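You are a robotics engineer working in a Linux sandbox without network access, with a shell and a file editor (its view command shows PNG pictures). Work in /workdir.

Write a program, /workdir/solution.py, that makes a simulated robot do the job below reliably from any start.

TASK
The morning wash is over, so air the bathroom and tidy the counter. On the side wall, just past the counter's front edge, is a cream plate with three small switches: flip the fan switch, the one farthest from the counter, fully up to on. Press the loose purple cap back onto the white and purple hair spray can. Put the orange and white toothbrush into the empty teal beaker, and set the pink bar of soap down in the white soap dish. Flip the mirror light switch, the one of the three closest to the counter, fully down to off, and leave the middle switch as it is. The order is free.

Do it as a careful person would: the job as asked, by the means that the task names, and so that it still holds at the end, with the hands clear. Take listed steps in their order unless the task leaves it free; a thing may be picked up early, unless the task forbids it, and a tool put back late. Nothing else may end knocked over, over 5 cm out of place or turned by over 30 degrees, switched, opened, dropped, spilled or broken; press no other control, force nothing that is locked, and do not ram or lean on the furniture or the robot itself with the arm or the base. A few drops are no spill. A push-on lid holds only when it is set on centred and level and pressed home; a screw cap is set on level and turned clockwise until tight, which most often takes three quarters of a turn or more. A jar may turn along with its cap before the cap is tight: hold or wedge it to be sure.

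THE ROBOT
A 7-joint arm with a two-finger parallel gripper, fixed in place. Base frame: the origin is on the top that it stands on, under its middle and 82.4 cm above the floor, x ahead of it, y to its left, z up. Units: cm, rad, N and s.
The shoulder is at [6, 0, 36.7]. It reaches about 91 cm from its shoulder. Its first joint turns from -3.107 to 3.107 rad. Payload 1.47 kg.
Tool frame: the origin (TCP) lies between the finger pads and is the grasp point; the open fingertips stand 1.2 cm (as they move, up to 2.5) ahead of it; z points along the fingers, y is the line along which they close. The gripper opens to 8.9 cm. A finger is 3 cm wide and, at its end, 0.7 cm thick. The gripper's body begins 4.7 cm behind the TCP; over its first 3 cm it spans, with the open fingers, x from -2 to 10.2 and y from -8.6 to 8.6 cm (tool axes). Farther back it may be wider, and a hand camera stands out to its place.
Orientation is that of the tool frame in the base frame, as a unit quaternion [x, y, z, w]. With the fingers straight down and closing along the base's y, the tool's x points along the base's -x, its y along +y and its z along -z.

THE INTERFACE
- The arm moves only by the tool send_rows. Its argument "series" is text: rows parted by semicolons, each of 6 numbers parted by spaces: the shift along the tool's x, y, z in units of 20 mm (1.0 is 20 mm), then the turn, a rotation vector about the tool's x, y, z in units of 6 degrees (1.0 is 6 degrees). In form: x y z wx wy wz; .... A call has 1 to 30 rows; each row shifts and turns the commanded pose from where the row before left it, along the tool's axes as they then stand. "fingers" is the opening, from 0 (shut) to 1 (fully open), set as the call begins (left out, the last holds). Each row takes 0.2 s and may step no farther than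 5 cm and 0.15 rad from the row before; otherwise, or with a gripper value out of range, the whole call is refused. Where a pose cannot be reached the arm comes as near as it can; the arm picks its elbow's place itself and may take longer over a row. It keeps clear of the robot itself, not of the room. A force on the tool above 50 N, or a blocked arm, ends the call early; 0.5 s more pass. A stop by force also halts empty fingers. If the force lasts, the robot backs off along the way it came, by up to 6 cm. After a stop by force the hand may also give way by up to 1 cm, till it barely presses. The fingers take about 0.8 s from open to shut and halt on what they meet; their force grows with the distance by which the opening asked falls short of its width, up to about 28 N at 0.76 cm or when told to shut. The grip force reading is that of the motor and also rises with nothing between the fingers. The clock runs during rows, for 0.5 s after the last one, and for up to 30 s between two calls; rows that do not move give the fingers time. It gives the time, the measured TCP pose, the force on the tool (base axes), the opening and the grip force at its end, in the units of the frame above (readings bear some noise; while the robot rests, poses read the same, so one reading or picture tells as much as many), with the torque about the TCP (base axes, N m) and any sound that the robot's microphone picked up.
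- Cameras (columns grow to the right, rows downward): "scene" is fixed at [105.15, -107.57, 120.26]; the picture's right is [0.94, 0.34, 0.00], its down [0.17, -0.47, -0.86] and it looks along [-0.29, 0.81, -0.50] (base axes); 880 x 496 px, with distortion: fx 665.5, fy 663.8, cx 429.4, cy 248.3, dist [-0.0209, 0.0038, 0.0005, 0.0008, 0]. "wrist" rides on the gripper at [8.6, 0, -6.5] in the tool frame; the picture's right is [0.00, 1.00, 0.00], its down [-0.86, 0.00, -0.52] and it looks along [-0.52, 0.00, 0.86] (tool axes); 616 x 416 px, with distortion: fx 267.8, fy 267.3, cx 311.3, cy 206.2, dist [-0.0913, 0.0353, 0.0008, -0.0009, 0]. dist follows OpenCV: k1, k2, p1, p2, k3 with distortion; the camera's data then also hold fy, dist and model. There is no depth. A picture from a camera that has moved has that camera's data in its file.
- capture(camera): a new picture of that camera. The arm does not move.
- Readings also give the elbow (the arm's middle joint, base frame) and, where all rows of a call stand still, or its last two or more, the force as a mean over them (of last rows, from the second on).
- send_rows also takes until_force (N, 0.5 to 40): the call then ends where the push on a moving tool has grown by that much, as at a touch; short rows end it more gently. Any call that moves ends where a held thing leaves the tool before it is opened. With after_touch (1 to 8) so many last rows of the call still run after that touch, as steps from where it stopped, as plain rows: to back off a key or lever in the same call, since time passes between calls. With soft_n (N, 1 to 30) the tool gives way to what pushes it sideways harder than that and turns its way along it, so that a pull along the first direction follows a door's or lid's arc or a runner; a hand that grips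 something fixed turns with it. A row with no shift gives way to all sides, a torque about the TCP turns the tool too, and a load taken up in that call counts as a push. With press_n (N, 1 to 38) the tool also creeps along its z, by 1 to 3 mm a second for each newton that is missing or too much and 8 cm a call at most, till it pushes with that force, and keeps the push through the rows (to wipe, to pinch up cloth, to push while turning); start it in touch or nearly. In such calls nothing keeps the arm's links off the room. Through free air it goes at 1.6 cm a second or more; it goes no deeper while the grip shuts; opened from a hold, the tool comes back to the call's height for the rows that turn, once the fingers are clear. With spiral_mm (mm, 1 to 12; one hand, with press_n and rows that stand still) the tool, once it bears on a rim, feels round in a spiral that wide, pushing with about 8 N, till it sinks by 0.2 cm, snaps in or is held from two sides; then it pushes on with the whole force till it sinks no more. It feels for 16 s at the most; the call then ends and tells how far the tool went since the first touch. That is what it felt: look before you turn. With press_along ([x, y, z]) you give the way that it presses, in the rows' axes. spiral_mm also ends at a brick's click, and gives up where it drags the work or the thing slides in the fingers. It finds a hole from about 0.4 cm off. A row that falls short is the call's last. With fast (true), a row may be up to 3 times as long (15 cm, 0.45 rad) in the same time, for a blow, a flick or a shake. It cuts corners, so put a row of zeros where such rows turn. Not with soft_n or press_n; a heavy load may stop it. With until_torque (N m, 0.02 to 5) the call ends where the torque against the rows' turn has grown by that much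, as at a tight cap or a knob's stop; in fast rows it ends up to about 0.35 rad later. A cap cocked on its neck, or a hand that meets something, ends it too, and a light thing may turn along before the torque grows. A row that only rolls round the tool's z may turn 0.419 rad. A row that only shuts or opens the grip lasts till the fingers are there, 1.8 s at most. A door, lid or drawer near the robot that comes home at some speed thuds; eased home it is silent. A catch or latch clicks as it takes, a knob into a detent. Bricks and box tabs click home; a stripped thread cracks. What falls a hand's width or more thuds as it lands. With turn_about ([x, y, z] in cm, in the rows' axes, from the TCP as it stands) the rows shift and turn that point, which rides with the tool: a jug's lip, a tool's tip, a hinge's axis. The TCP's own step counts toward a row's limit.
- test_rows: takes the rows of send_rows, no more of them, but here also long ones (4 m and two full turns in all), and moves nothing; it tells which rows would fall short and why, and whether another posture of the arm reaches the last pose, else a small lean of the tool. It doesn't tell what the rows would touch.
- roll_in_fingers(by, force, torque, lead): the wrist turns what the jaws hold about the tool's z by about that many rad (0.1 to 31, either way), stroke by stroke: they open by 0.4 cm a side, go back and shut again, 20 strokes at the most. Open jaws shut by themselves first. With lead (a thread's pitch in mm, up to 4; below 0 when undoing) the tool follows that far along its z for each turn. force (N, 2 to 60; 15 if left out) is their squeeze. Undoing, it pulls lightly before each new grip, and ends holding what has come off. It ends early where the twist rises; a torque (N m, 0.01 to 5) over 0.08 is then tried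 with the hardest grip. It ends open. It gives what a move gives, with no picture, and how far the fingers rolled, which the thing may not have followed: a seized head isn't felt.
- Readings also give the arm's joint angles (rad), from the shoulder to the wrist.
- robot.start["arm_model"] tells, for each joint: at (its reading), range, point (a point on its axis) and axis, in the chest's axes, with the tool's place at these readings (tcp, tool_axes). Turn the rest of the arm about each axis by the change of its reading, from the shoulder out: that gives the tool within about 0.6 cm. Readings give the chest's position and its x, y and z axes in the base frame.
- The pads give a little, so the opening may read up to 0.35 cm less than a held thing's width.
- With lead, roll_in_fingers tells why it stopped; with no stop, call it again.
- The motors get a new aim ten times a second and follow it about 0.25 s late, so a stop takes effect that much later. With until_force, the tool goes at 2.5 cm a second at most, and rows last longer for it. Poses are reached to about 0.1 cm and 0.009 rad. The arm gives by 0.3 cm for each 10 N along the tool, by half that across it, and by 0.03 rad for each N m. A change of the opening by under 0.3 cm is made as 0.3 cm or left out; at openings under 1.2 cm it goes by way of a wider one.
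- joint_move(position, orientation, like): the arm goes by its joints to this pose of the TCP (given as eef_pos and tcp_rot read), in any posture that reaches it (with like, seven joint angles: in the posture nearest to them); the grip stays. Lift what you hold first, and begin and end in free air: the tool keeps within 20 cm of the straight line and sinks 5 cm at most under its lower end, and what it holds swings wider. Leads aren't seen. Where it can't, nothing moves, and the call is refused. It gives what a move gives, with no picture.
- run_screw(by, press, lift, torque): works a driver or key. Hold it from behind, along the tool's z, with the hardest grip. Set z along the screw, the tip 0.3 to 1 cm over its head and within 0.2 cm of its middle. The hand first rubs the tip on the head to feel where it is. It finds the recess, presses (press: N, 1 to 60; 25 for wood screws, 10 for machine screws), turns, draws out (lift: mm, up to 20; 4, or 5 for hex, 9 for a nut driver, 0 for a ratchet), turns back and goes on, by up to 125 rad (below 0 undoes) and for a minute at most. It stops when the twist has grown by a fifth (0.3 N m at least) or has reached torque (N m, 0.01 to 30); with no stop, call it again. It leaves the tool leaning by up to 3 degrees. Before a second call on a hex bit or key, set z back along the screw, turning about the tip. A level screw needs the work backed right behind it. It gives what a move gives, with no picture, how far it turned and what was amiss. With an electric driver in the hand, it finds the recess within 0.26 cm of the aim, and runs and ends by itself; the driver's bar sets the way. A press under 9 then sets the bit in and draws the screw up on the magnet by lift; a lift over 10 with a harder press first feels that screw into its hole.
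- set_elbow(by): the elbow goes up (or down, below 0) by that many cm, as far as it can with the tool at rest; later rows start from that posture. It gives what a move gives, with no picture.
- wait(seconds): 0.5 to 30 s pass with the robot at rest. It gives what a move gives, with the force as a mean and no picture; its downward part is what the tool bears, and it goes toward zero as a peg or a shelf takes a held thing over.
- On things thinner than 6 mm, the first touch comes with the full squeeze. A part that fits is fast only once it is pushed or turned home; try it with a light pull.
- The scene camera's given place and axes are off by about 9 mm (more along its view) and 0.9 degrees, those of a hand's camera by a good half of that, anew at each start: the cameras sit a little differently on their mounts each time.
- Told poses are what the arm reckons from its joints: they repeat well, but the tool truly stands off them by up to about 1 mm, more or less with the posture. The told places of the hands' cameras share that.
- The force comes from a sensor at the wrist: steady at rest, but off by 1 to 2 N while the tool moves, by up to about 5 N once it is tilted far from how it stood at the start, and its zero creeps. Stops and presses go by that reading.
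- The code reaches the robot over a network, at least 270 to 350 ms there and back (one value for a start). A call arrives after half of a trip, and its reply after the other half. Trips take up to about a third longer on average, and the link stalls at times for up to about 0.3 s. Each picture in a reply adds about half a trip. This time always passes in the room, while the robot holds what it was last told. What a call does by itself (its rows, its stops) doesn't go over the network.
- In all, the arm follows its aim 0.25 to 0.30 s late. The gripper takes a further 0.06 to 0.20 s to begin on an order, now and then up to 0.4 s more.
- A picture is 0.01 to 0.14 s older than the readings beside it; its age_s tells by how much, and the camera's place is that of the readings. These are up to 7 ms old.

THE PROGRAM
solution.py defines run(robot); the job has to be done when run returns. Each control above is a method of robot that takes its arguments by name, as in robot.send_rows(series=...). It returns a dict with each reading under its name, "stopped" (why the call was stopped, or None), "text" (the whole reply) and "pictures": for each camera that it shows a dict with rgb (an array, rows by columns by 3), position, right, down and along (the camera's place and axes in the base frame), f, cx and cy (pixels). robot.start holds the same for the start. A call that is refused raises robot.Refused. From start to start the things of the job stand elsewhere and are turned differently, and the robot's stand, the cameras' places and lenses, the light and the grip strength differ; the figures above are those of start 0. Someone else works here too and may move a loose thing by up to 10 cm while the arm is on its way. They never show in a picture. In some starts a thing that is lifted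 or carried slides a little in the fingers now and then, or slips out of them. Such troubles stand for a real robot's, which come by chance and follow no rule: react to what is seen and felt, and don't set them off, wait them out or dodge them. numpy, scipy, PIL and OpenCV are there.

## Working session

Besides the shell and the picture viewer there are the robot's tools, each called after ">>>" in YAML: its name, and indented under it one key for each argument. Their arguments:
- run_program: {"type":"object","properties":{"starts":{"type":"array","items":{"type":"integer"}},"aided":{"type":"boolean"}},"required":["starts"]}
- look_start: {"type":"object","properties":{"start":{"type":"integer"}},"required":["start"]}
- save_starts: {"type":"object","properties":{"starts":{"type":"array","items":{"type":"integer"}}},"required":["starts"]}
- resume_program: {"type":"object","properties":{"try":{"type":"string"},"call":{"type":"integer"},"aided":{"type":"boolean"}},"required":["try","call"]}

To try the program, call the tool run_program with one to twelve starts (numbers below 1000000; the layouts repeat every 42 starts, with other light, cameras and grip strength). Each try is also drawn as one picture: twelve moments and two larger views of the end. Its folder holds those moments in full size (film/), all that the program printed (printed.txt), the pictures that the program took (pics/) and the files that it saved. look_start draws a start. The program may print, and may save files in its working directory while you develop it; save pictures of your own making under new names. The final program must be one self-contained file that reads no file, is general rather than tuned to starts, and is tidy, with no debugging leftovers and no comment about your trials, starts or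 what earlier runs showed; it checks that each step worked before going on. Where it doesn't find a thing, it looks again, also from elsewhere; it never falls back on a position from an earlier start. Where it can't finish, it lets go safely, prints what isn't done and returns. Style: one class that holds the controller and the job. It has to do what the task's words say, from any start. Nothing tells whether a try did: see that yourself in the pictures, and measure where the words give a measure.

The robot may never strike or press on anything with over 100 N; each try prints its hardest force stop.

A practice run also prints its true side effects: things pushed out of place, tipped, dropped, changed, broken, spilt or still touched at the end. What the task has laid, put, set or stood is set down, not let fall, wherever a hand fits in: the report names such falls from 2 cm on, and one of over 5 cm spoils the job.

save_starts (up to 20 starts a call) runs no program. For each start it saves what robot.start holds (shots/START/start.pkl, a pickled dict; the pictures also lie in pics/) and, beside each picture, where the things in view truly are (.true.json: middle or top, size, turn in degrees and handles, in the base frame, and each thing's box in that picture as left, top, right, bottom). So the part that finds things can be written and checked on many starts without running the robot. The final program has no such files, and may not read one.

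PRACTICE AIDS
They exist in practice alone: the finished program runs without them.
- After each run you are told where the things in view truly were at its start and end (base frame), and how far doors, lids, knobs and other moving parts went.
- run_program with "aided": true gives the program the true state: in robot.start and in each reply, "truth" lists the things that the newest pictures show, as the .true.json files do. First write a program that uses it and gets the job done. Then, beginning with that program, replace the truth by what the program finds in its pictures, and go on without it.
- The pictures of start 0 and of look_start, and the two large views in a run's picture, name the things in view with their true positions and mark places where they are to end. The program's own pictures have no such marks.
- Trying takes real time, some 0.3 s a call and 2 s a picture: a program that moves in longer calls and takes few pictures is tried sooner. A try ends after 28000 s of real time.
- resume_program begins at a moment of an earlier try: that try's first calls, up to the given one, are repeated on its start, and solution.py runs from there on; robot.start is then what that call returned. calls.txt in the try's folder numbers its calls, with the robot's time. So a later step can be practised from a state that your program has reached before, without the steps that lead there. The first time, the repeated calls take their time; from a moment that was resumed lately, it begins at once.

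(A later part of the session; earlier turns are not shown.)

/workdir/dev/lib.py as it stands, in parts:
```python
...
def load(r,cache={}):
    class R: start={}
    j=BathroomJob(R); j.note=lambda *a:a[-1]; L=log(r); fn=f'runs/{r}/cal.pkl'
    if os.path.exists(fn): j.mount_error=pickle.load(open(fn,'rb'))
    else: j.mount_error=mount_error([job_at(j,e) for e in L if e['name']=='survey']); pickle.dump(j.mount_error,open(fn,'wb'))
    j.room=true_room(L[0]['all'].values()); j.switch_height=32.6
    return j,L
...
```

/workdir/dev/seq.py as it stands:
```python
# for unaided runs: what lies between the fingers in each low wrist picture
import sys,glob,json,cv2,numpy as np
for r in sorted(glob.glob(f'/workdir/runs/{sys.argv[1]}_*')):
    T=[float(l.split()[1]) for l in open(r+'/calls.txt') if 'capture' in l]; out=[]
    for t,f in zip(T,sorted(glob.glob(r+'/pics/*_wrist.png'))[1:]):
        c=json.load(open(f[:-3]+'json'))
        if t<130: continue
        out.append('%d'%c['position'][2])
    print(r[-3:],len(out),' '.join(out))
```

>>> run_program:
  starts: [258,259,260,261,262,263,264,265,266,267,268,269]

```text
start 258: the program ran to its end; ended at 550 s after 292 calls; force stops 0; side effects: none; picture: runs/075_start258/film.png
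truly, at the start (base frame, cm): fan switch middle [81.3, 29.6, 32.0], turned to -26.0 degrees (shut -26.0, open 26.0); hair spray can middle [42.4, 60.5, 7.7], turned 134.0 degrees; toothbrush middle [29.2, 24.5, 0.8], turned -139.0 degrees; tooth beaker middle [41.4, 36.6, 5.0], turned -156.0 degrees; bar of soap middle [45.5, 26.3, 1.5], turned 40.0 degrees; soap dish middle [21.9, 27.6, 1.2], turned 45.0 degrees; mirror light switch middle [74.8, 36.1, 33.2], turned to 26.0 degrees (shut -26.0, open 26.0)
truly, at the end (base frame, cm): fan switch middle [81.3, 29.6, 33.2], turned to 26.0 degrees (shut -26.0, open 26.0); hair spray can middle [42.5, 60.6, 7.7], turned 134.0 degrees; toothbrush middle [41.7, 34.8, 9.0], turned -77.0 degrees; tooth beaker middle [41.4, 36.6, 5.0], turned -156.0 degrees; bar of soap middle [22.0, 27.8, 2.4], turned -134.0 degrees; soap dish middle [21.9, 27.6, 1.2], turned 45.0 degrees; mirror light switch middle [74.8, 36.1, 32.0], turned to -26.0 degrees (shut -26.0, open 26.0); lid middle [42.5, 60.6, 14.4], turned 96.0 degrees; hairbrush middle [13.4, 34.0, 2.0], turned 49.0 degrees; hair dryer plug middle [40.3, 68.6, 19.6], turned -45.0 degrees; ceiling light switch middle [78.1, 32.8, 33.2], turned to 26.0 degrees (shut -26.0, open 26.0); hair dryer middle [0.7, 45.4, 2.6], turned -9.0 degrees; hair dryer cord middle [20.9, 61.2, 1.8]; top right drawer middle [34.0, 45.2, -15.2], slid to 0.0 (shut 0.0, open 42.0); dryer nozzle middle [-0.2, 33.4, 2.8], turned -9.0 degrees
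truly, parts that move: fan switch turns from -26 (shut) to 26 (open) degrees: -26 at the start, -26 to 26 on the way, 26 at the end; mirror light switch turns from -26 (shut) to 26 (open) degrees: 26 at the start, -26 to 26 on the way, -26 at the end; ceiling light switch turns from -26 (shut) to 26 (open) degrees: 26 at the start, 26 to 26 on the way, 26 at the end; top right drawer slides from 0 (shut) to 420 (open) mm: 0 at the start, 0 to 0 on the way, 0 at the end; middle right drawer slides from 0 (shut) to 420 (open) mm: 0 at the start, 0 to 0 on the way, 0 at the end; hair dryer switch slides from 0 (shut) to 30 (open) mm: -0 at the start, -0 to -0 on the way, -0 at the end; toothbrush button slides from 0 (shut) to 2 (open) mm: -0 at the start, -0 to -0 on the way, -0 at the end
The job is done.

start 259: the program ran to its end; ended at 1006 s after 544 calls; force stops 0; side effects: none; picture: runs/075_start259/film.png
truly, at the start (base frame, cm): fan switch middle [92.0, 40.2, 32.0], turned to -26.0 degrees (shut -26.0, open 26.0); hair spray can middle [61.2, 53.0, 7.7], turned 5.0 degrees; toothbrush middle [51.6, 40.3, 0.8], turned 45.0 degrees; tooth beaker middle [47.1, 49.3, 5.0], turned 116.0 degrees; bar of soap middle [40.9, 22.2, 1.5], turned -118.0 degrees; soap dish middle [19.7, 20.6, 1.2], turned 158.0 degrees; mirror light switch middle [85.5, 46.7, 33.2], turned to 26.0 degrees (shut -26.0, open 26.0)
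truly, at the end (base frame, cm): fan switch middle [92.0, 40.2, 33.2], turned to 25.9 degrees (shut -26.0, open 26.0); hair spray can middle [61.3, 52.9, 7.7], turned 5.0 degrees; toothbrush middle [48.5, 50.3, 9.0], turned 40.0 degrees; tooth beaker middle [47.0, 49.1, 5.0], turned 117.0 degrees; bar of soap middle [19.7, 20.5, 2.4], turned 159.0 degrees; soap dish middle [19.7, 20.6, 1.2], turned 158.0 degrees; mirror light switch middle [85.5, 46.7, 32.0], turned to -26.0 degrees (shut -26.0, open 26.0); lid middle [61.3, 52.9, 14.4], turned 158.0 degrees; hairbrush middle [24.0, 44.6, 2.0], turned 49.0 degrees; hair dryer plug middle [50.9, 79.2, 19.6], turned -45.0 degrees; hair dryer middle [11.3, 56.0, 2.6], turned -9.0 degrees; hair dryer cord middle [31.5, 71.8, 1.8]; dryer nozzle middle [10.4, 44.0, 2.8], turned -9.0 degrees; top right drawer middle [44.6, 55.8, -15.2], slid to 0.0 (shut 0.0, open 42.0); hair dryer switch middle [10.1, 59.0, 2.3], slid to -0.0 (shut 0.0, open 3.0)
truly, parts that move: fan switch turns from -26 (shut) to 26 (open) degrees: -26 at the start, -26 to 26 on the way, 25.9 at the end; mirror light switch turns from -26 (shut) to 26 (open) degrees: 26 at the start, -26 to 26 on the way, -26 at the end; hair dryer switch slides from 0 (shut) to 30 (open) mm: -0 at the start, -0 to -0 on the way, -0 at the end; ceiling light switch turns from -26 (shut) to 26 (open) degrees: 26 at the start, 26 to 26 on the way, 26 at the end; top right drawer slides from 0 (shut) to 420 (open) mm: 0 at the start, 0 to 0 on the way, 0 at the end; right cupboard door turns from 0 (shut) to 105 (open) degrees: 0 at the start, 0 to 0 on the way, 0 at the end; middle right drawer slides from 0 (shut) to 420 (open) mm: 0 at the start, 0 to 0 on the way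, 0 at the end; toothbrush button slides from 0 (shut) to 2 (open) mm: -0 at the start, -0 to -0 on the way, -0 at the end
The job is done.

start 260: the program ran to its end; ended at 487 s after 266 calls; force stops 0; side effects: none; picture: runs/075_start260/film.png
truly, at the start (base frame, cm): fan switch middle [83.4, -36.6, 32.0], turned to -26.0 degrees (shut -26.0, open 26.0); hair spray can middle [77.7, 0.5, 7.7], turned 30.0 degrees; toothbrush middle [51.6, -10.9, 0.8], turned 4.0 degrees; tooth beaker middle [54.2, 0.7, 5.0], turned -116.0 degrees; bar of soap middle [20.4, 5.7, 1.5], turned 13.0 degrees; soap dish middle [27.3, -10.4, 1.2], turned -124.0 degrees; mirror light switch middle [83.4, -27.4, 33.2], turned to 26.0 degrees (shut -26.0, open 26.0)
truly, at the end (base frame, cm): fan switch middle [83.4, -36.6, 33.2], turned to 26.0 degrees (shut -26.0, open 26.0); hair spray can middle [77.4, 0.3, 7.7], turned 29.0 degrees; toothbrush middle [56.0, 0.8, 9.0], turned 0.0 degrees; tooth beaker middle [54.2, 0.7, 5.0], turned -116.0 degrees; bar of soap middle [27.3, -10.4, 2.4], turned 56.0 degrees; soap dish middle [27.3, -10.4, 1.2], turned -124.0 degrees; mirror light switch middle [83.4, -27.4, 32.0], turned to -26.0 degrees (shut -26.0, open 26.0); hairbrush middle [38.5, 14.6, 2.0], turned 4.0 degrees; lid middle [77.4, 0.3, 14.4], turned -11.0 degrees; hair dryer middle [37.6, 31.6, 2.6], turned -54.0 degrees; dryer nozzle middle [28.5, 23.7, 2.8], turned -54.0 degrees; hair dryer cord middle [63.0, 28.5, 1.8]; hair dryer plug middle [82.0, 20.0, 19.6], turned -90.0 degrees; top right drawer middle [60.9, 7.9, -15.2], slid to 0.0 (shut 0.0, open 42.0); hair dryer switch middle [38.8, 34.6, 2.3], slid to -0.0 (shut 0.0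, open 3.0)
truly, parts that move: fan switch turns from -26 (shut) to 26 (open) degrees: -26 at the start, -26 to 26 on the way, 26 at the end; mirror light switch turns from -26 (shut) to 26 (open) degrees: 26 at the start, -26 to 26 on the way, -26 at the end; hair dryer switch slides from 0 (shut) to 30 (open) mm: -0 at the start, -0 to -0 on the way, -0 at the end; ceiling light switch turns from -26 (shut) to 26 (open) degrees: 26 at the start, 26 to 26 on the way, 26 at the end; top right drawer slides from 0 (shut) to 420 (open) mm: 0 at the start, 0 to 0 on the way, 0 at the end; right cupboard door turns from 0 (shut) to 105 (open) degrees: 0 at the start, 0 to 0 on the way, 0 at the end; middle right drawer slides from 0 (shut) to 420 (open) mm: 0 at the start, 0 to 0 on the way, 0 at the end
The job is done.

start 261: the program ran to its end; ended at 525 s after 285 calls; force stops 0; side effects: none; picture: runs/075_start261/film.png
truly, at the start (base frame, cm): fan switch middle [88.4, -36.6, 32.0], turned to -26.0 degrees (shut -26.0, open 26.0); hair spray can middle [82.5, -12.9, 7.7], turned -174.0 degrees; toothbrush middle [68.3, -7.5, 0.8], turned -174.0 degrees; tooth beaker middle [61.6, -0.3, 5.0], turned 174.0 degrees; bar of soap middle [23.7, 2.1, 1.5], turned -84.0 degrees; soap dish middle [49.5, 3.7, 1.2], turned -179.0 degrees; mirror light switch middle [88.4, -27.4, 33.2], turned to 26.0 degrees (shut -26.0, open 26.0); refill cap middle [30.0, 38.5, 18.9], turned -6.0 degrees
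truly, at the end (base frame, cm): fan switch middle [88.4, -36.6, 33.2], turned to 26.0 degrees (shut -26.0, open 26.0); hair spray can middle [82.6, -13.0, 7.7], turned -174.0 degrees; toothbrush middle [63.4, -0.6, 9.0], turned -5.0 degrees; tooth beaker middle [61.6, -0.3, 5.0], turned 174.0 degrees; bar of soap middle [49.6, 3.7, 2.4], turned -179.0 degrees; soap dish middle [49.5, 3.7, 1.2], turned -179.0 degrees; mirror light switch middle [88.4, -27.4, 32.0], turned to -26.0 degrees (shut -26.0, open 26.0); hairbrush middle [43.5, 14.6, 2.0], turned 4.0 degrees; lid middle [82.6, -13.0, 14.4], turned -61.0 degrees; hair dryer middle [42.6, 31.6, 2.6], turned -54.0 degrees; hair dryer cord middle [68.0, 28.5, 1.8]; dryer nozzle middle [33.5, 23.7, 2.8], turned -54.0 degrees; hair dryer switch middle [43.8, 34.6, 2.3], slid to -0.0 (shut 0.0, open 3.0)
truly, parts that move: fan switch turns from -26 (shut) to 26 (open) degrees: -26 at the start, -26 to 26 on the way, 26 at the end; mirror light switch turns from -26 (shut) to 26 (open) degrees: 26 at the start, -26 to 26 on the way, -26 at the end; hair dryer switch slides from 0 (shut) to 30 (open) mm: -0 at the start, -0 to -0 on the way, -0 at the end; ceiling light switch turns from -26 (shut) to 26 (open) degrees: 26 at the start, 26 to 26 on the way, 26 at the end; top right drawer slides from 0 (shut) to 420 (open) mm: 0 at the start, 0 to 0 on the way, 0 at the end
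The job is done.

start 262: the program ran to its end; ended at 541 s after 281 calls; force stops 0; side effects: none; picture: runs/075_start262/film.png
truly, at the start (base frame, cm): fan switch middle [84.9, 26.0, 32.0], turned to -26.0 degrees (shut -26.0, open 26.0); hair spray can middle [49.0, 55.8, 7.7], turned -49.0 degrees; toothbrush middle [59.8, 37.0, 0.8], turned -145.0 degrees; tooth beaker middle [35.9, 41.4, 5.0], turned 77.0 degrees; bar of soap middle [19.7, -2.9, 1.5], turned 104.0 degrees; soap dish middle [39.5, 20.4, 1.2], turned -60.0 degrees; mirror light switch middle [78.4, 32.5, 33.2], turned to 26.0 degrees (shut -26.0, open 26.0)
truly, at the end (base frame, cm): fan switch middle [84.9, 26.0, 33.2], turned to 26.0 degrees (shut -26.0, open 26.0); hair spray can middle [48.9, 55.4, 7.7], turned -49.0 degrees; toothbrush middle [34.0, 41.4, 9.0], turned -174.0 degrees; tooth beaker middle [35.9, 41.4, 5.0], turned 77.0 degrees; bar of soap middle [39.4, 20.1, 2.4], turned -61.0 degrees; soap dish middle [39.4, 20.3, 1.2], turned -61.0 degrees; mirror light switch middle [78.4, 32.5, 32.0], turned to -26.0 degrees (shut -26.0, open 26.0); hairbrush middle [16.9, 30.5, 2.0], turned 49.0 degrees; lid middle [48.9, 55.4, 14.4], turned -46.0 degrees; hair dryer middle [4.2, 41.9, 2.6], turned -9.0 degrees; hair dryer cord middle [24.4, 57.6, 1.8]; hair dryer plug middle [43.8, 65.0, 19.6], turned -45.0 degrees; dryer nozzle middle [3.4, 29.8, 2.8], turned -9.0 degrees; hair dryer switch middle [3.0, 44.9, 2.3], slid to -0.0 (shut 0.0, open 3.0); top right drawer middle [37.5, 41.6, -15.2], slid to 0.0 (shut 0.0, open 42.0); refill cap middle [-9.5, 37.8, 18.9], turned 39.0 degrees
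truly, parts that move: fan switch turns from -26 (shut) to 26 (open) degrees: -26 at the start, -26 to 26 on the way, 26 at the end; mirror light switch turns from -26 (shut) to 26 (open) degrees: 26 at the start, -26 to 26 on the way, -26 at the end; hair dryer switch slides from 0 (shut) to 30 (open) mm: -0 at the start, -0 to -0 on the way, -0 at the end; ceiling light switch turns from -26 (shut) to 26 (open) degrees: 26 at the start, 26 to 26 on the way, 26 at the end; top right drawer slides from 0 (shut) to 420 (open) mm: 0 at the start, 0 to 0 on the way, 0 at the end; right cupboard door turns from 0 (shut) to 105 (open) degrees: 0 at the start, 0 to 0 on the way, 0 at the end; left cupboard door turns from 0 (shut) to 105 (open) degrees: 0 at the start, 0 to 0 on the way, 0 at the end; middle right drawer slides from 0 (shut) to 420 (open) mm: 0 at the start, 0 to 0 on the way, 0 at the end
The job is done.

start 263: the program ran to its end; ended at 531 s after 270 calls; force stops 0; side effects: none; picture: runs/075_start263/film.png
truly, at the start (base frame, cm): fan switch middle [92.0, 40.2, 32.0], turned to -26.0 degrees (shut -26.0, open 26.0); hair spray can middle [58.9, 59.3, 7.7], turned 108.0 degrees; toothbrush middle [49.8, 35.2, 0.8], turned 92.0 degrees; tooth beaker middle [54.7, 49.1, 5.0], turned 57.0 degrees; bar of soap middle [16.1, 19.4, 1.5], turned -37.0 degrees; soap dish middle [29.1, 24.9, 1.2], turned -58.0 degrees; mirror light switch middle [85.5, 46.7, 33.2], turned to 26.0 degrees (shut -26.0, open 26.0)
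truly, at the end (base frame, cm): fan switch middle [92.0, 40.2, 33.2], turned to 25.5 degrees (shut -26.0, open 26.0); hair spray can middle [59.0, 59.3, 7.7], turned 109.0 degrees; toothbrush middle [55.7, 50.7, 9.0], turned 60.0 degrees; tooth beaker middle [54.7, 49.1, 5.0], turned 57.0 degrees; bar of soap middle [29.1, 25.1, 2.5], turned 123.0 degrees; soap dish middle [29.1, 24.9, 1.2], turned -58.0 degrees; mirror light switch middle [85.5, 46.7, 32.0], turned to -25.9 degrees (shut -26.0, open 26.0); lid middle [59.0, 59.3, 14.4], turned 79.0 degrees; hair dryer plug middle [50.9, 79.2, 19.6], turned -45.0 degrees; hairbrush middle [24.0, 44.6, 2.0], turned 49.0 degrees; ceiling light switch middle [88.7, 43.4, 33.2], turned to 26.0 degrees (shut -26.0, open 26.0); hair dryer cord middle [31.5, 71.8, 1.8]; top right drawer middle [44.6, 55.8, -15.2], slid to 0.0 (shut 0.0, open 42.0); hair dryer middle [11.3, 56.0, 2.6], turned -9.0 degrees
truly, parts that move: fan switch turns from -26 (shut) to 26 (open) degrees: -26 at the start, -26 to 26 on the way, 25.5 at the end; mirror light switch turns from -26 (shut) to 26 (open) degrees: 26 at the start, -25.9 to 26 on the way, -25.9 at the end; ceiling light switch turns from -26 (shut) to 26 (open) degrees: 26 at the start, 26 to 26 on the way, 26 at the end; shampoo bottle flip lid turns from 0 (shut) to 150 (open) degrees: -0 at the start, -0 to -0 on the way, -0 at the end; right cupboard door turns from 0 (shut) to 105 (open) degrees: 0 at the start, 0 to 0 on the way, 0 at the end; left cupboard door turns from 0 (shut) to 105 (open) degrees: 0 at the start, 0 to 0 on the way, 0 at the end; top right drawer slides from 0 (shut) to 420 (open) mm: 0 at the start, 0 to 0 on the way, 0 at the end; middle right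 drawer slides from 0 (shut) to 420 (open) mm: 0 at the start, 0 to 0 on the way, 0 at the end
The job is done.

start 264: the program ran to its end; ended at 519 s after 284 calls; force stops 0; side effects: none; picture: runs/075_start264/film.png
truly, at the start (base frame, cm): fan switch middle [93.4, -36.6, 32.0], turned to -26.0 degrees (shut -26.0, open 26.0); hair spray can middle [61.1, -0.5, 7.7], turned 180.0 degrees; toothbrush middle [75.8, -10.2, 0.8], turned -27.0 degrees; tooth beaker middle [71.2, 4.8, 5.0], turned 35.0 degrees; bar of soap middle [27.8, 11.6, 1.5], turned 76.0 degrees; soap dish middle [33.1, -7.8, 1.2], turned 5.0 degrees; mirror light switch middle [93.4, -27.4, 33.2], turned to 26.0 degrees (shut -26.0, open 26.0)
truly, at the end (base frame, cm): fan switch middle [93.4, -36.6, 33.2], turned to 26.0 degrees (shut -26.0, open 26.0); hair spray can middle [61.2, -0.5, 7.7], turned 180.0 degrees; toothbrush middle [71.7, 3.1, 9.0], turned -74.0 degrees; tooth beaker middle [71.2, 4.8, 5.0], turned 35.0 degrees; bar of soap middle [32.9, -7.6, 2.4], turned 6.0 degrees; soap dish middle [33.1, -7.7, 1.2], turned 5.0 degrees; mirror light switch middle [93.4, -27.4, 32.0], turned to -26.0 degrees (shut -26.0, open 26.0); lid middle [61.2, -0.5, 14.4], turned 1.0 degrees; hairbrush middle [48.5, 14.6, 2.0], turned 4.0 degrees; hair dryer plug middle [92.0, 20.0, 19.6], turned -90.0 degrees; hair dryer cord middle [73.0, 28.5, 1.8]; hair dryer middle [47.6, 31.6, 2.6], turned -54.0 degrees; top right drawer middle [70.9, 7.9, -15.2], slid to 0.0 (shut 0.0, open 42.0); dryer nozzle middle [38.5, 23.7, 2.8], turned -54.0 degrees; hair dryer switch middle [48.8, 34.6, 2.3], slid to -0.0 (shut 0.0, open 3.0)
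truly, parts that move: fan switch turns from -26 (shut) to 26 (open) degrees: -26 at the start, -26 to 26 on the way, 26 at the end; mirror light switch turns from -26 (shut) to 26 (open) degrees: 26 at the start, -26 to 26 on the way, -26 at the end; hair dryer switch slides from 0 (shut) to 30 (open) mm: -0 at the start, -0 to -0 on the way, -0 at the end; ceiling light switch turns from -26 (shut) to 26 (open) degrees: 26 at the start, 26 to 26 on the way, 26 at the end; top right drawer slides from 0 (shut) to 420 (open) mm: 0 at the start, 0 to 0 on the way, 0 at the end; shampoo bottle flip lid turns from 0 (shut) to 150 (open) degrees: -0 at the start, -0 to -0 on the way, -0 at the end; right cupboard door turns from 0 (shut) to 105 (open) degrees: 0 at the start, 0 to 0 on the way, 0 at the end; middle right drawer slides from 0 (shut) to 420 (open) mm: 0 at the start, 0 to 0 on the way, 0 at the end
The job is done.

start 265: the program ran to its end; ended at 461 s after 253 calls; force stops 0; side effects: none; picture: runs/075_start265/film.png
truly, at the start (base frame, cm): fan switch middle [88.4, 36.6, 32.0], turned to -26.0 degrees (shut -26.0, open 26.0); hair spray can middle [59.5, 49.9, 7.7], turned -98.0 degrees; toothbrush middle [44.6, 32.9, 0.8], turned 8.0 degrees; tooth beaker middle [41.0, 52.2, 5.0], turned -31.0 degrees; bar of soap middle [24.3, 18.6, 1.5], turned -165.0 degrees; soap dish middle [29.0, 34.6, 1.2], turned 45.0 degrees; mirror light switch middle [81.9, 43.1, 33.2], turned to 26.0 degrees (shut -26.0, open 26.0)
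truly, at the end (base frame, cm): fan switch middle [88.4, 36.6, 33.2], turned to 26.0 degrees (shut -26.0, open 26.0); hair spray can middle [59.6, 49.8, 7.7], turned -97.0 degrees; toothbrush middle [41.7, 53.9, 9.0], turned 60.0 degrees; tooth beaker middle [41.0, 52.2, 5.0], turned -31.0 degrees; bar of soap middle [29.1, 34.6, 2.4], turned -135.0 degrees; soap dish middle [29.0, 34.6, 1.2], turned 45.0 degrees; mirror light switch middle [81.9, 43.1, 32.0], turned to -26.0 degrees (shut -26.0, open 26.0); lid middle [59.6, 49.8, 14.4], turned 56.0 degrees; hairbrush middle [20.4, 41.1, 2.0], turned 49.0 degrees; hair dryer plug middle [47.4, 75.6, 19.6], turned -45.0 degrees; hair dryer cord middle [28.0, 68.3, 1.8]; hair dryer middle [7.8, 52.5, 2.6], turned -9.0 degrees; dryer nozzle middle [6.9, 40.4, 2.8], turned -9.0 degrees; top right drawer middle [41.0, 52.2, -15.2], slid to 0.0 (shut 0.0, open 42.0); hair dryer switch middle [6.5, 55.5, 2.3], slid to -0.0 (shut 0.0, open 3.0); toothbrush charger cord middle [26.4, 87.0, 7.4]
truly, parts that move: fan switch turns from -26 (shut) to 26 (open) degrees: -26 at the start, -26 to 26 on the way, 26 at the end; mirror light switch turns from -26 (shut) to 26 (open) degrees: 26 at the start, -26 to 26 on the way, -26 at the end; ceiling light switch turns from -26 (shut) to 26 (open) degrees: 26 at the start, 26 to 26 on the way, 26 at the end; top right drawer slides from 0 (shut) to 420 (open) mm: 0 at the start, 0 to 0 on the way, 0 at the end; right cupboard door turns from 0 (shut) to 105 (open) degrees: 0 at the start, 0 to 0 on the way, 0 at the end; hair dryer switch slides from 0 (shut) to 30 (open) mm: -0 at the start, -0 to -0 on the way, -0 at the end; middle right drawer slides from 0 (shut) to 420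 (open) mm: 0 at the start, 0 to 0 on the way, 0 at the end; toothbrush button slides from 0 (shut) to 2 (open) mm: -0 at the start, -0 to -0 on the way, -0 at the end
The job is done.

start 266: the program ran to its end; ended at 570 s after 316 calls; force stops 0; side effects: none; picture: runs/075_start266/film.png
truly, at the start (base frame, cm): fan switch middle [92.0, 40.2, 32.0], turned to -26.0 degrees (shut -26.0, open 26.0); hair spray can middle [44.0, 36.3, 7.7], turned -69.0 degrees; toothbrush middle [62.3, 50.7, 0.8], turned -145.0 degrees; tooth beaker middle [46.9, 52.2, 5.0], turned -64.0 degrees; bar of soap middle [14.1, 23.0, 1.5], turned 24.0 degrees; soap dish middle [32.5, 38.2, 1.2], turned 45.0 degrees; mirror light switch middle [85.5, 46.7, 33.2], turned to 26.0 degrees (shut -26.0, open 26.0)
truly, at the end (base frame, cm): fan switch middle [92.0, 40.2, 33.2], turned to 26.0 degrees (shut -26.0, open 26.0); hair spray can middle [44.0, 36.3, 7.7], turned -69.0 degrees; toothbrush middle [46.3, 54.0, 9.0], turned 118.0 degrees; tooth beaker middle [46.9, 52.2, 5.0], turned -64.0 degrees; bar of soap middle [32.5, 38.3, 2.4], turned 45.0 degrees; soap dish middle [32.5, 38.2, 1.2], turned 45.0 degrees; mirror light switch middle [85.5, 46.7, 32.0], turned to -26.0 degrees (shut -26.0, open 26.0); lid middle [44.0, 36.3, 14.4], turned 64.0 degrees; hairbrush middle [24.0, 44.6, 2.0], turned 49.0 degrees; hair dryer plug middle [50.9, 79.2, 19.6], turned -45.0 degrees; hair dryer cord middle [31.5, 71.8, 1.8]; hair dryer middle [11.3, 56.0, 2.6], turned -9.0 degrees; dryer nozzle middle [10.4, 44.0, 2.8], turned -9.0 degrees; top right drawer middle [44.6, 55.8, -15.2], slid to 0.0 (shut 0.0, open 42.0); hair dryer switch middle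 [10.1, 59.0, 2.3], slid to -0.0 (shut 0.0, open 3.0)
truly, parts that move: fan switch turns from -26 (shut) to 26 (open) degrees: -26 at the start, -26 to 26 on the way, 26 at the end; mirror light switch turns from -26 (shut) to 26 (open) degrees: 26 at the start, -26 to 26 on the way, -26 at the end; ceiling light switch turns from -26 (shut) to 26 (open) degrees: 26 at the start, 26 to 26 on the way, 26 at the end; right cupboard door turns from 0 (shut) to 105 (open) degrees: 0 at the start, 0 to 0 on the way, 0 at the end; top right drawer slides from 0 (shut) to 420 (open) mm: 0 at the start, 0 to 0 on the way, 0 at the end; hair dryer switch slides from 0 (shut) to 30 (open) mm: -0 at the start, -0 to -0 on the way, -0 at the end; toothbrush button slides from 0 (shut) to 2 (open) mm: -0 at the start, -0 to -0 on the way, -0 at the end; middle right drawer slides from 0 (shut) to 420 (open) mm: 0 at the start, 0 to 0 on the way, 0 at the end
The job is done.

start 267: the program ran to its end; ended at 417 s after 231 calls; force stops 0; side effects: none; picture: runs/075_start267/film.png
truly, at the start (base frame, cm): fan switch middle [33.1, -84.9, 32.0], turned to -26.0 degrees (shut -26.0, open 26.0); hair spray can middle [46.1, -52.4, 7.7], turned -107.0 degrees; toothbrush middle [28.9, -47.6, 0.8], turned -60.0 degrees; tooth beaker middle [61.7, -48.8, 5.0], turned -34.0 degrees; bar of soap middle [8.4, -21.4, 1.5], turned -63.0 degrees; soap dish middle [48.3, -37.0, 1.2], turned -145.0 degrees; mirror light switch middle [39.7, -78.4, 33.2], turned to 26.0 degrees (shut -26.0, open 26.0)
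truly, at the end (base frame, cm): fan switch middle [33.1, -84.9, 33.2], turned to 26.0 degrees (shut -26.0, open 26.0); hair spray can middle [46.1, -52.6, 7.7], turned -108.0 degrees; toothbrush middle [63.4, -49.6, 9.0], turned -33.0 degrees; tooth beaker middle [61.7, -48.8, 5.0], turned -34.0 degrees; bar of soap middle [48.3, -36.8, 2.4], turned 35.0 degrees; soap dish middle [48.3, -36.9, 1.2], turned -145.0 degrees; mirror light switch middle [39.7, -78.4, 32.0], turned to -26.0 degrees (shut -26.0, open 26.0); hair dryer plug middle [72.1, -43.8, 19.6], turned -135.0 degrees; lid middle [46.1, -52.6, 14.4], turned -66.0 degrees; hair dryer cord middle [64.7, -24.4, 1.8]; toothbrush charger plug middle [86.3, -29.6, 19.6], turned -135.0 degrees; toothbrush charger cord middle [83.4, -22.8, 7.4]; hairbrush middle [37.5, -16.9, 2.0], turned -41.0 degrees; top right drawer middle [48.7, -37.5, -15.2], slid to 0.0 (shut 0.0, open 42.0); ceiling light switch middle [36.4, -81.6, 33.2], turned to 26.0 degrees (shut -26.0, open 26.0); toothbrush head middle [79.7, -10.8, 20.4], turned -45.0 degrees
truly, parts that move: fan switch turns from -26 (shut) to 26 (open) degrees: -26 at the start, -26 to 26 on the way, 26 at the end; mirror light switch turns from -26 (shut) to 26 (open) degrees: 26 at the start, -26 to 26 on the way, -26 at the end; hair dryer switch slides from 0 (shut) to 30 (open) mm: -0 at the start, -0 to -0 on the way, -0 at the end; ceiling light switch turns from -26 (shut) to 26 (open) degrees: 26 at the start, 26 to 26 on the way, 26 at the end; top right drawer slides from 0 (shut) to 420 (open) mm: 0 at the start, 0 to 0 on the way, 0 at the end; right cupboard door turns from 0 (shut) to 105 (open) degrees: 0 at the start, 0 to 0 on the way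, 0 at the end; middle right drawer slides from 0 (shut) to 420 (open) mm: 0 at the start, 0 to 0 on the way, 0 at the end
The job is done.

start 268: the program ran to its end; ended at 1462 s after 829 calls; force stops 0; side effects: none; picture: runs/075_start268/film.png
truly, at the start (base frame, cm): fan switch middle [88.4, 29.6, 32.0], turned to -26.0 degrees (shut -26.0, open 26.0); hair spray can middle [59.3, 39.7, 7.7], turned -4.0 degrees; toothbrush middle [43.5, 22.1, 0.8], turned 69.0 degrees; tooth beaker middle [42.1, 44.2, 5.0], turned -67.0 degrees; bar of soap middle [25.7, 13.1, 1.5], turned 2.0 degrees; soap dish middle [29.0, 27.6, 1.2], turned 45.0 degrees; mirror light switch middle [81.9, 36.1, 33.2], turned to 26.0 degrees (shut -26.0, open 26.0)
truly, at the end (base frame, cm): fan switch middle [88.4, 29.6, 33.2], turned to 26.0 degrees (shut -26.0, open 26.0); hair spray can middle [59.5, 39.6, 7.7], turned -4.0 degrees; toothbrush middle [37.6, 43.5, 8.9], turned 125.0 degrees; tooth beaker middle [39.0, 41.9, 5.0], turned -66.0 degrees; bar of soap middle [29.3, 27.5, 2.4], turned 43.0 degrees; soap dish middle [29.1, 27.5, 1.2], turned 45.0 degrees; mirror light switch middle [81.9, 36.1, 32.0], turned to -26.0 degrees (shut -26.0, open 26.0); lid middle [59.5, 39.6, 14.4], turned -89.0 degrees; hairbrush middle [20.4, 34.0, 2.0], turned 49.0 degrees; hair dryer plug middle [47.4, 68.6, 19.6], turned -45.0 degrees; hair dryer middle [7.8, 45.4, 2.6], turned -9.0 degrees; hair dryer cord middle [27.9, 61.2, 1.8]; dryer nozzle middle [6.9, 33.4, 2.8], turned -9.0 degrees; top right drawer middle [41.0, 45.2, -15.2], slid to 0.0 (shut 0.0, open 42.0); hair dryer switch middle [6.5, 48.4, 2.3], slid to -0.0 (shut 0.0, open 3.0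)
truly, parts that move: fan switch turns from -26 (shut) to 26 (open) degrees: -26 at the start, -26 to 26 on the way, 26 at the end; mirror light switch turns from -26 (shut) to 26 (open) degrees: 26 at the start, -26 to 26 on the way, -26 at the end; hair dryer switch slides from 0 (shut) to 30 (open) mm: -0 at the start, -0 to -0 on the way, -0 at the end; ceiling light switch turns from -26 (shut) to 26 (open) degrees: 26 at the start, 26 to 26 on the way, 26 at the end; top right drawer slides from 0 (shut) to 420 (open) mm: 0 at the start, 0 to 0 on the way, 0 at the end; right cupboard door turns from 0 (shut) to 105 (open) degrees: 0 at the start, 0 to 0 on the way, 0 at the end; middle right drawer slides from 0 (shut) to 420 (open) mm: 0 at the start, 0 to 0 on the way, 0 at the end
The job is done.

start 269: the program ran to its end; ended at 563 s after 298 calls; force stops 0; side effects: none; picture: runs/075_start269/film.png
truly, at the start (base frame, cm): fan switch middle [93.4, -36.6, 32.0], turned to -26.0 degrees (shut -26.0, open 26.0); hair spray can middle [77.0, -1.1, 7.7], turned 91.0 degrees; toothbrush middle [69.3, -7.4, 0.8], turned -72.0 degrees; tooth beaker middle [69.2, 9.3, 5.0], turned 135.0 degrees; bar of soap middle [22.9, -8.6, 1.5], turned -95.0 degrees; soap dish middle [27.0, 11.1, 1.2], turned -146.0 degrees; mirror light switch middle [93.4, -27.4, 33.2], turned to 26.0 degrees (shut -26.0, open 26.0)
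truly, at the end (base frame, cm): fan switch middle [93.4, -36.6, 33.2], turned to 26.0 degrees (shut -26.0, open 26.0); hair spray can middle [77.0, -1.1, 7.7], turned 88.0 degrees; toothbrush middle [71.1, 9.6, 9.0], turned 1.0 degrees; tooth beaker middle [69.2, 9.3, 5.0], turned 135.0 degrees; bar of soap middle [27.0, 11.3, 2.4], turned 34.0 degrees; soap dish middle [27.0, 11.1, 1.2], turned -145.0 degrees; mirror light switch middle [93.4, -27.4, 32.0], turned to -26.0 degrees (shut -26.0, open 26.0); lid middle [77.0, -1.1, 14.4], turned 35.0 degrees; hairbrush middle [48.5, 14.6, 2.0], turned 4.0 degrees; hair dryer plug middle [92.0, 20.0, 19.6], turned -90.0 degrees; hair dryer cord middle [73.0, 28.5, 1.8]; hair dryer middle [47.6, 31.6, 2.6], turned -54.0 degrees; dryer nozzle middle [38.5, 23.7, 2.8], turned -54.0 degrees; hair dryer switch middle [48.8, 34.6, 2.3], slid to -0.0 (shut 0.0, open 3.0); top right drawer middle [70.9, 7.9, -15.2], slid to 0.0 (shut 0.0, open 42.0); toothbrush charger plug middle [92.0, 40.0, 19.6], turned -90.0 degrees
truly, parts that move: fan switch turns from -26 (shut) to 26 (open) degrees: -26 at the start, -26 to 26 on the way, 26 at the end; mirror light switch turns from -26 (shut) to 26 (open) degrees: 26 at the start, -26 to 26 on the way, -26 at the end; hair dryer switch slides from 0 (shut) to 30 (open) mm: -0 at the start, -0 to -0 on the way, -0 at the end; ceiling light switch turns from -26 (shut) to 26 (open) degrees: 26 at the start, 26 to 26 on the way, 26 at the end; top right drawer slides from 0 (shut) to 420 (open) mm: 0 at the start, 0 to 0 on the way, 0 at the end; right cupboard door turns from 0 (shut) to 105 (open) degrees: 0 at the start, 0 to 0 on the way, 0 at the end; left cupboard door turns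 from 0 (shut) to 105 (open) degrees: 0 at the start, 0 to 0 on the way, 0 at the end; middle right drawer slides from 0 (shut) to 420 (open) mm: 0 at the start, 0 to 0 on the way, 0 at the end
The job is done.
```

```bash
cd /workdir && python3 dev/seq.py 075; grep -c capture runs/075_start268/calls.txt
```

```text
258 32 39 39 23 13 8 24 40 40 24 14 9 33 33 23 17 32 30 30 33 30 20 15 30 20 33 30 20 15 29 22 10 33
259 76 39 24 14 9 33 24 14 9 25 15 10 33 32 22 17 33 33 33 33 33 33 33 23 13 8 33 33 33 33 33 33 33 27 17 12 27 17 33 33 33 32 33 33 33 32 22 17 24 14 33 33 33 33 33 33 32 32 22 17 32 29 29 33 28 18 13 28 18 33 25 15 9 44 36 25 32
260 28 40 24 14 9 25 15 10 33 33 23 18 33 31 31 33 23 13 8 31 21 33 23 13 8 45 37 26 33
261 28 39 32 22 17 33 23 18 33 32 22 17 32 30 30 33 28 18 13 28 17 33 25 15 10 44 37 25 33
262 27 39 39 21 11 6 33 32 22 17 33 23 18 33 33 23 18 33 31 31 33 31 21 16 32 24 13 33
263 26 39 25 15 10 33 24 14 9 25 15 10 33 33 23 18 33 31 31 33 28 18 13 25 18 7 33
264 28 39 30 20 15 31 21 16 33 31 21 16 31 29 29 33 28 18 13 28 18 33 31 20 16 29 22 11 33
265 26 39 24 14 9 33 26 16 11 27 17 12 33 31 21 16 31 29 29 33 25 15 10 44 37 25 33
266 34 39 25 15 10 33 25 15 10 33 25 15 10 33 25 15 10 26 16 11 33 32 22 17 32 30 30 33 28 18 13 26 19 7 33
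267 22 39 23 13 8 24 14 9 33 32 22 17 32 29 29 33 25 15 10 44 37 25 33
268 130 40 24 14 9 25 15 10 33 28 18 13 33 33 33 33 33 33 33 27 17 12 27 17 33 33 33 32 33 33 33 31 21 16 28 18 33 33 33 33 33 33 33 23 13 8 32 22 32 33 33 33 33 33 33 30 20 15 33 33 33 33 33 33 33 34 24 19 33 24 14 9 32 22 33 33 33 33 33 33 33 23 13 8 32 22 33 33 33 33 33 33 33 32 22 17 23 13 33 32 32 33 33 33 33 23 13 8 32 22 33 33 33 33 32 33 32 30 21 15 30 28 28 33 23 13 8 44 37 26 33
269 33 39 39 32 22 17 32 22 33 27 17 12 28 18 13 33 32 22 17 32 30 30 33 28 18 13 33 25 15 10 44 37 25 33
141
```

View /workdir/runs/075_start268/film.png

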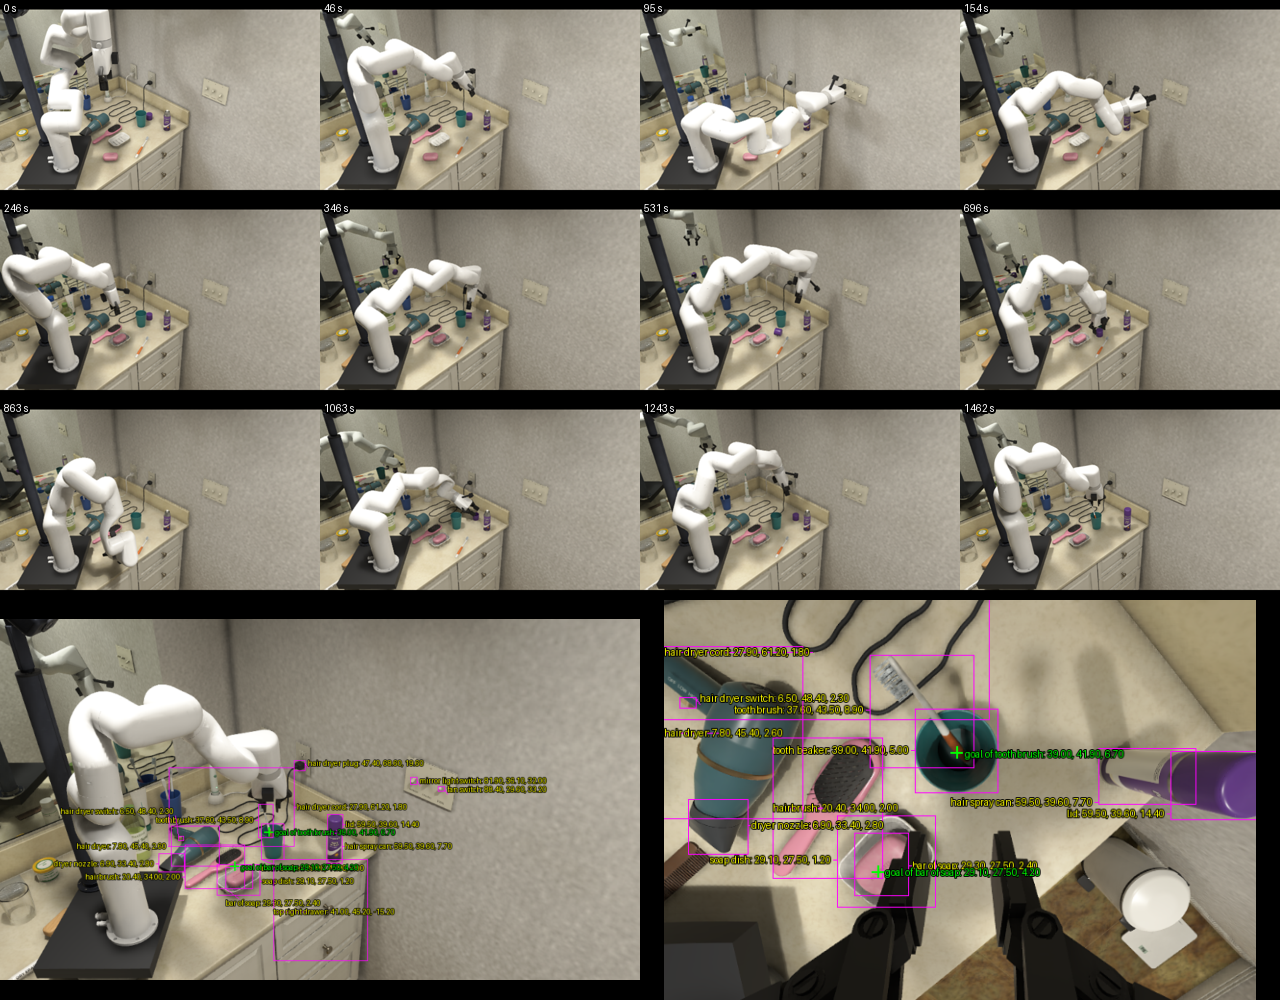

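```bash
cd /workdir && cat > dev/pick.py <<'EOF'
"""Sheet of the wrist pictures taken with the camera low (grasp and set-down looks) plus the first high look after each."""
import sys,glob,cv2,json,numpy as np
r,t0,t1=sys.argv[1],float(sys.argv[2]),float(sys.argv[3])
T=[float(l.split()[1]) for l in open(f'/workdir/runs/{r}/calls.txt') if 'capture' in l]
A=[(t,f,json.load(open(f[:-4]+'.json'))['position'][2] if glob.glob(f[:-4]+'.json') else 99) for t,f in zip(T,sorted(glob.glob(f'/workdir/runs/{r}/pics/*_wrist.png'))[1:])]
F=[]
for i,(t,f,z) in enumerate(A[:-1]):
    if t0<=t<=t1 and z<24.5 and A[i+1][2]>z+3:
        F.append((t,f))
        if A[i+1][2]>31.5 and A[i+2][2]>31.5: F.append(A[i+1][:2])
ims=[]
for t,f in F[:30]:
    im=cv2.resize(cv2.imread(f),(246,166),interpolation=cv2.INTER_AREA); cv2.putText(im,f'{f[-13:-10]} {t:.0f}s',(3,14),0,.45,(0,255,255),1); ims.append(im)
while len(ims)%6: ims.append(ims[0]*0)
cv2.imwrite('/workdir/view/a.png',np.vstack([np.hstack(ims[i:i+6]) for i in range(0,len(ims),6)]))
EOF
python3 dev/pick.py 075_start268 240 1330 && cp view/a.png view/b.png && python3 dev/pick.py 075_start259 160 900
```

```text
(no output)
```

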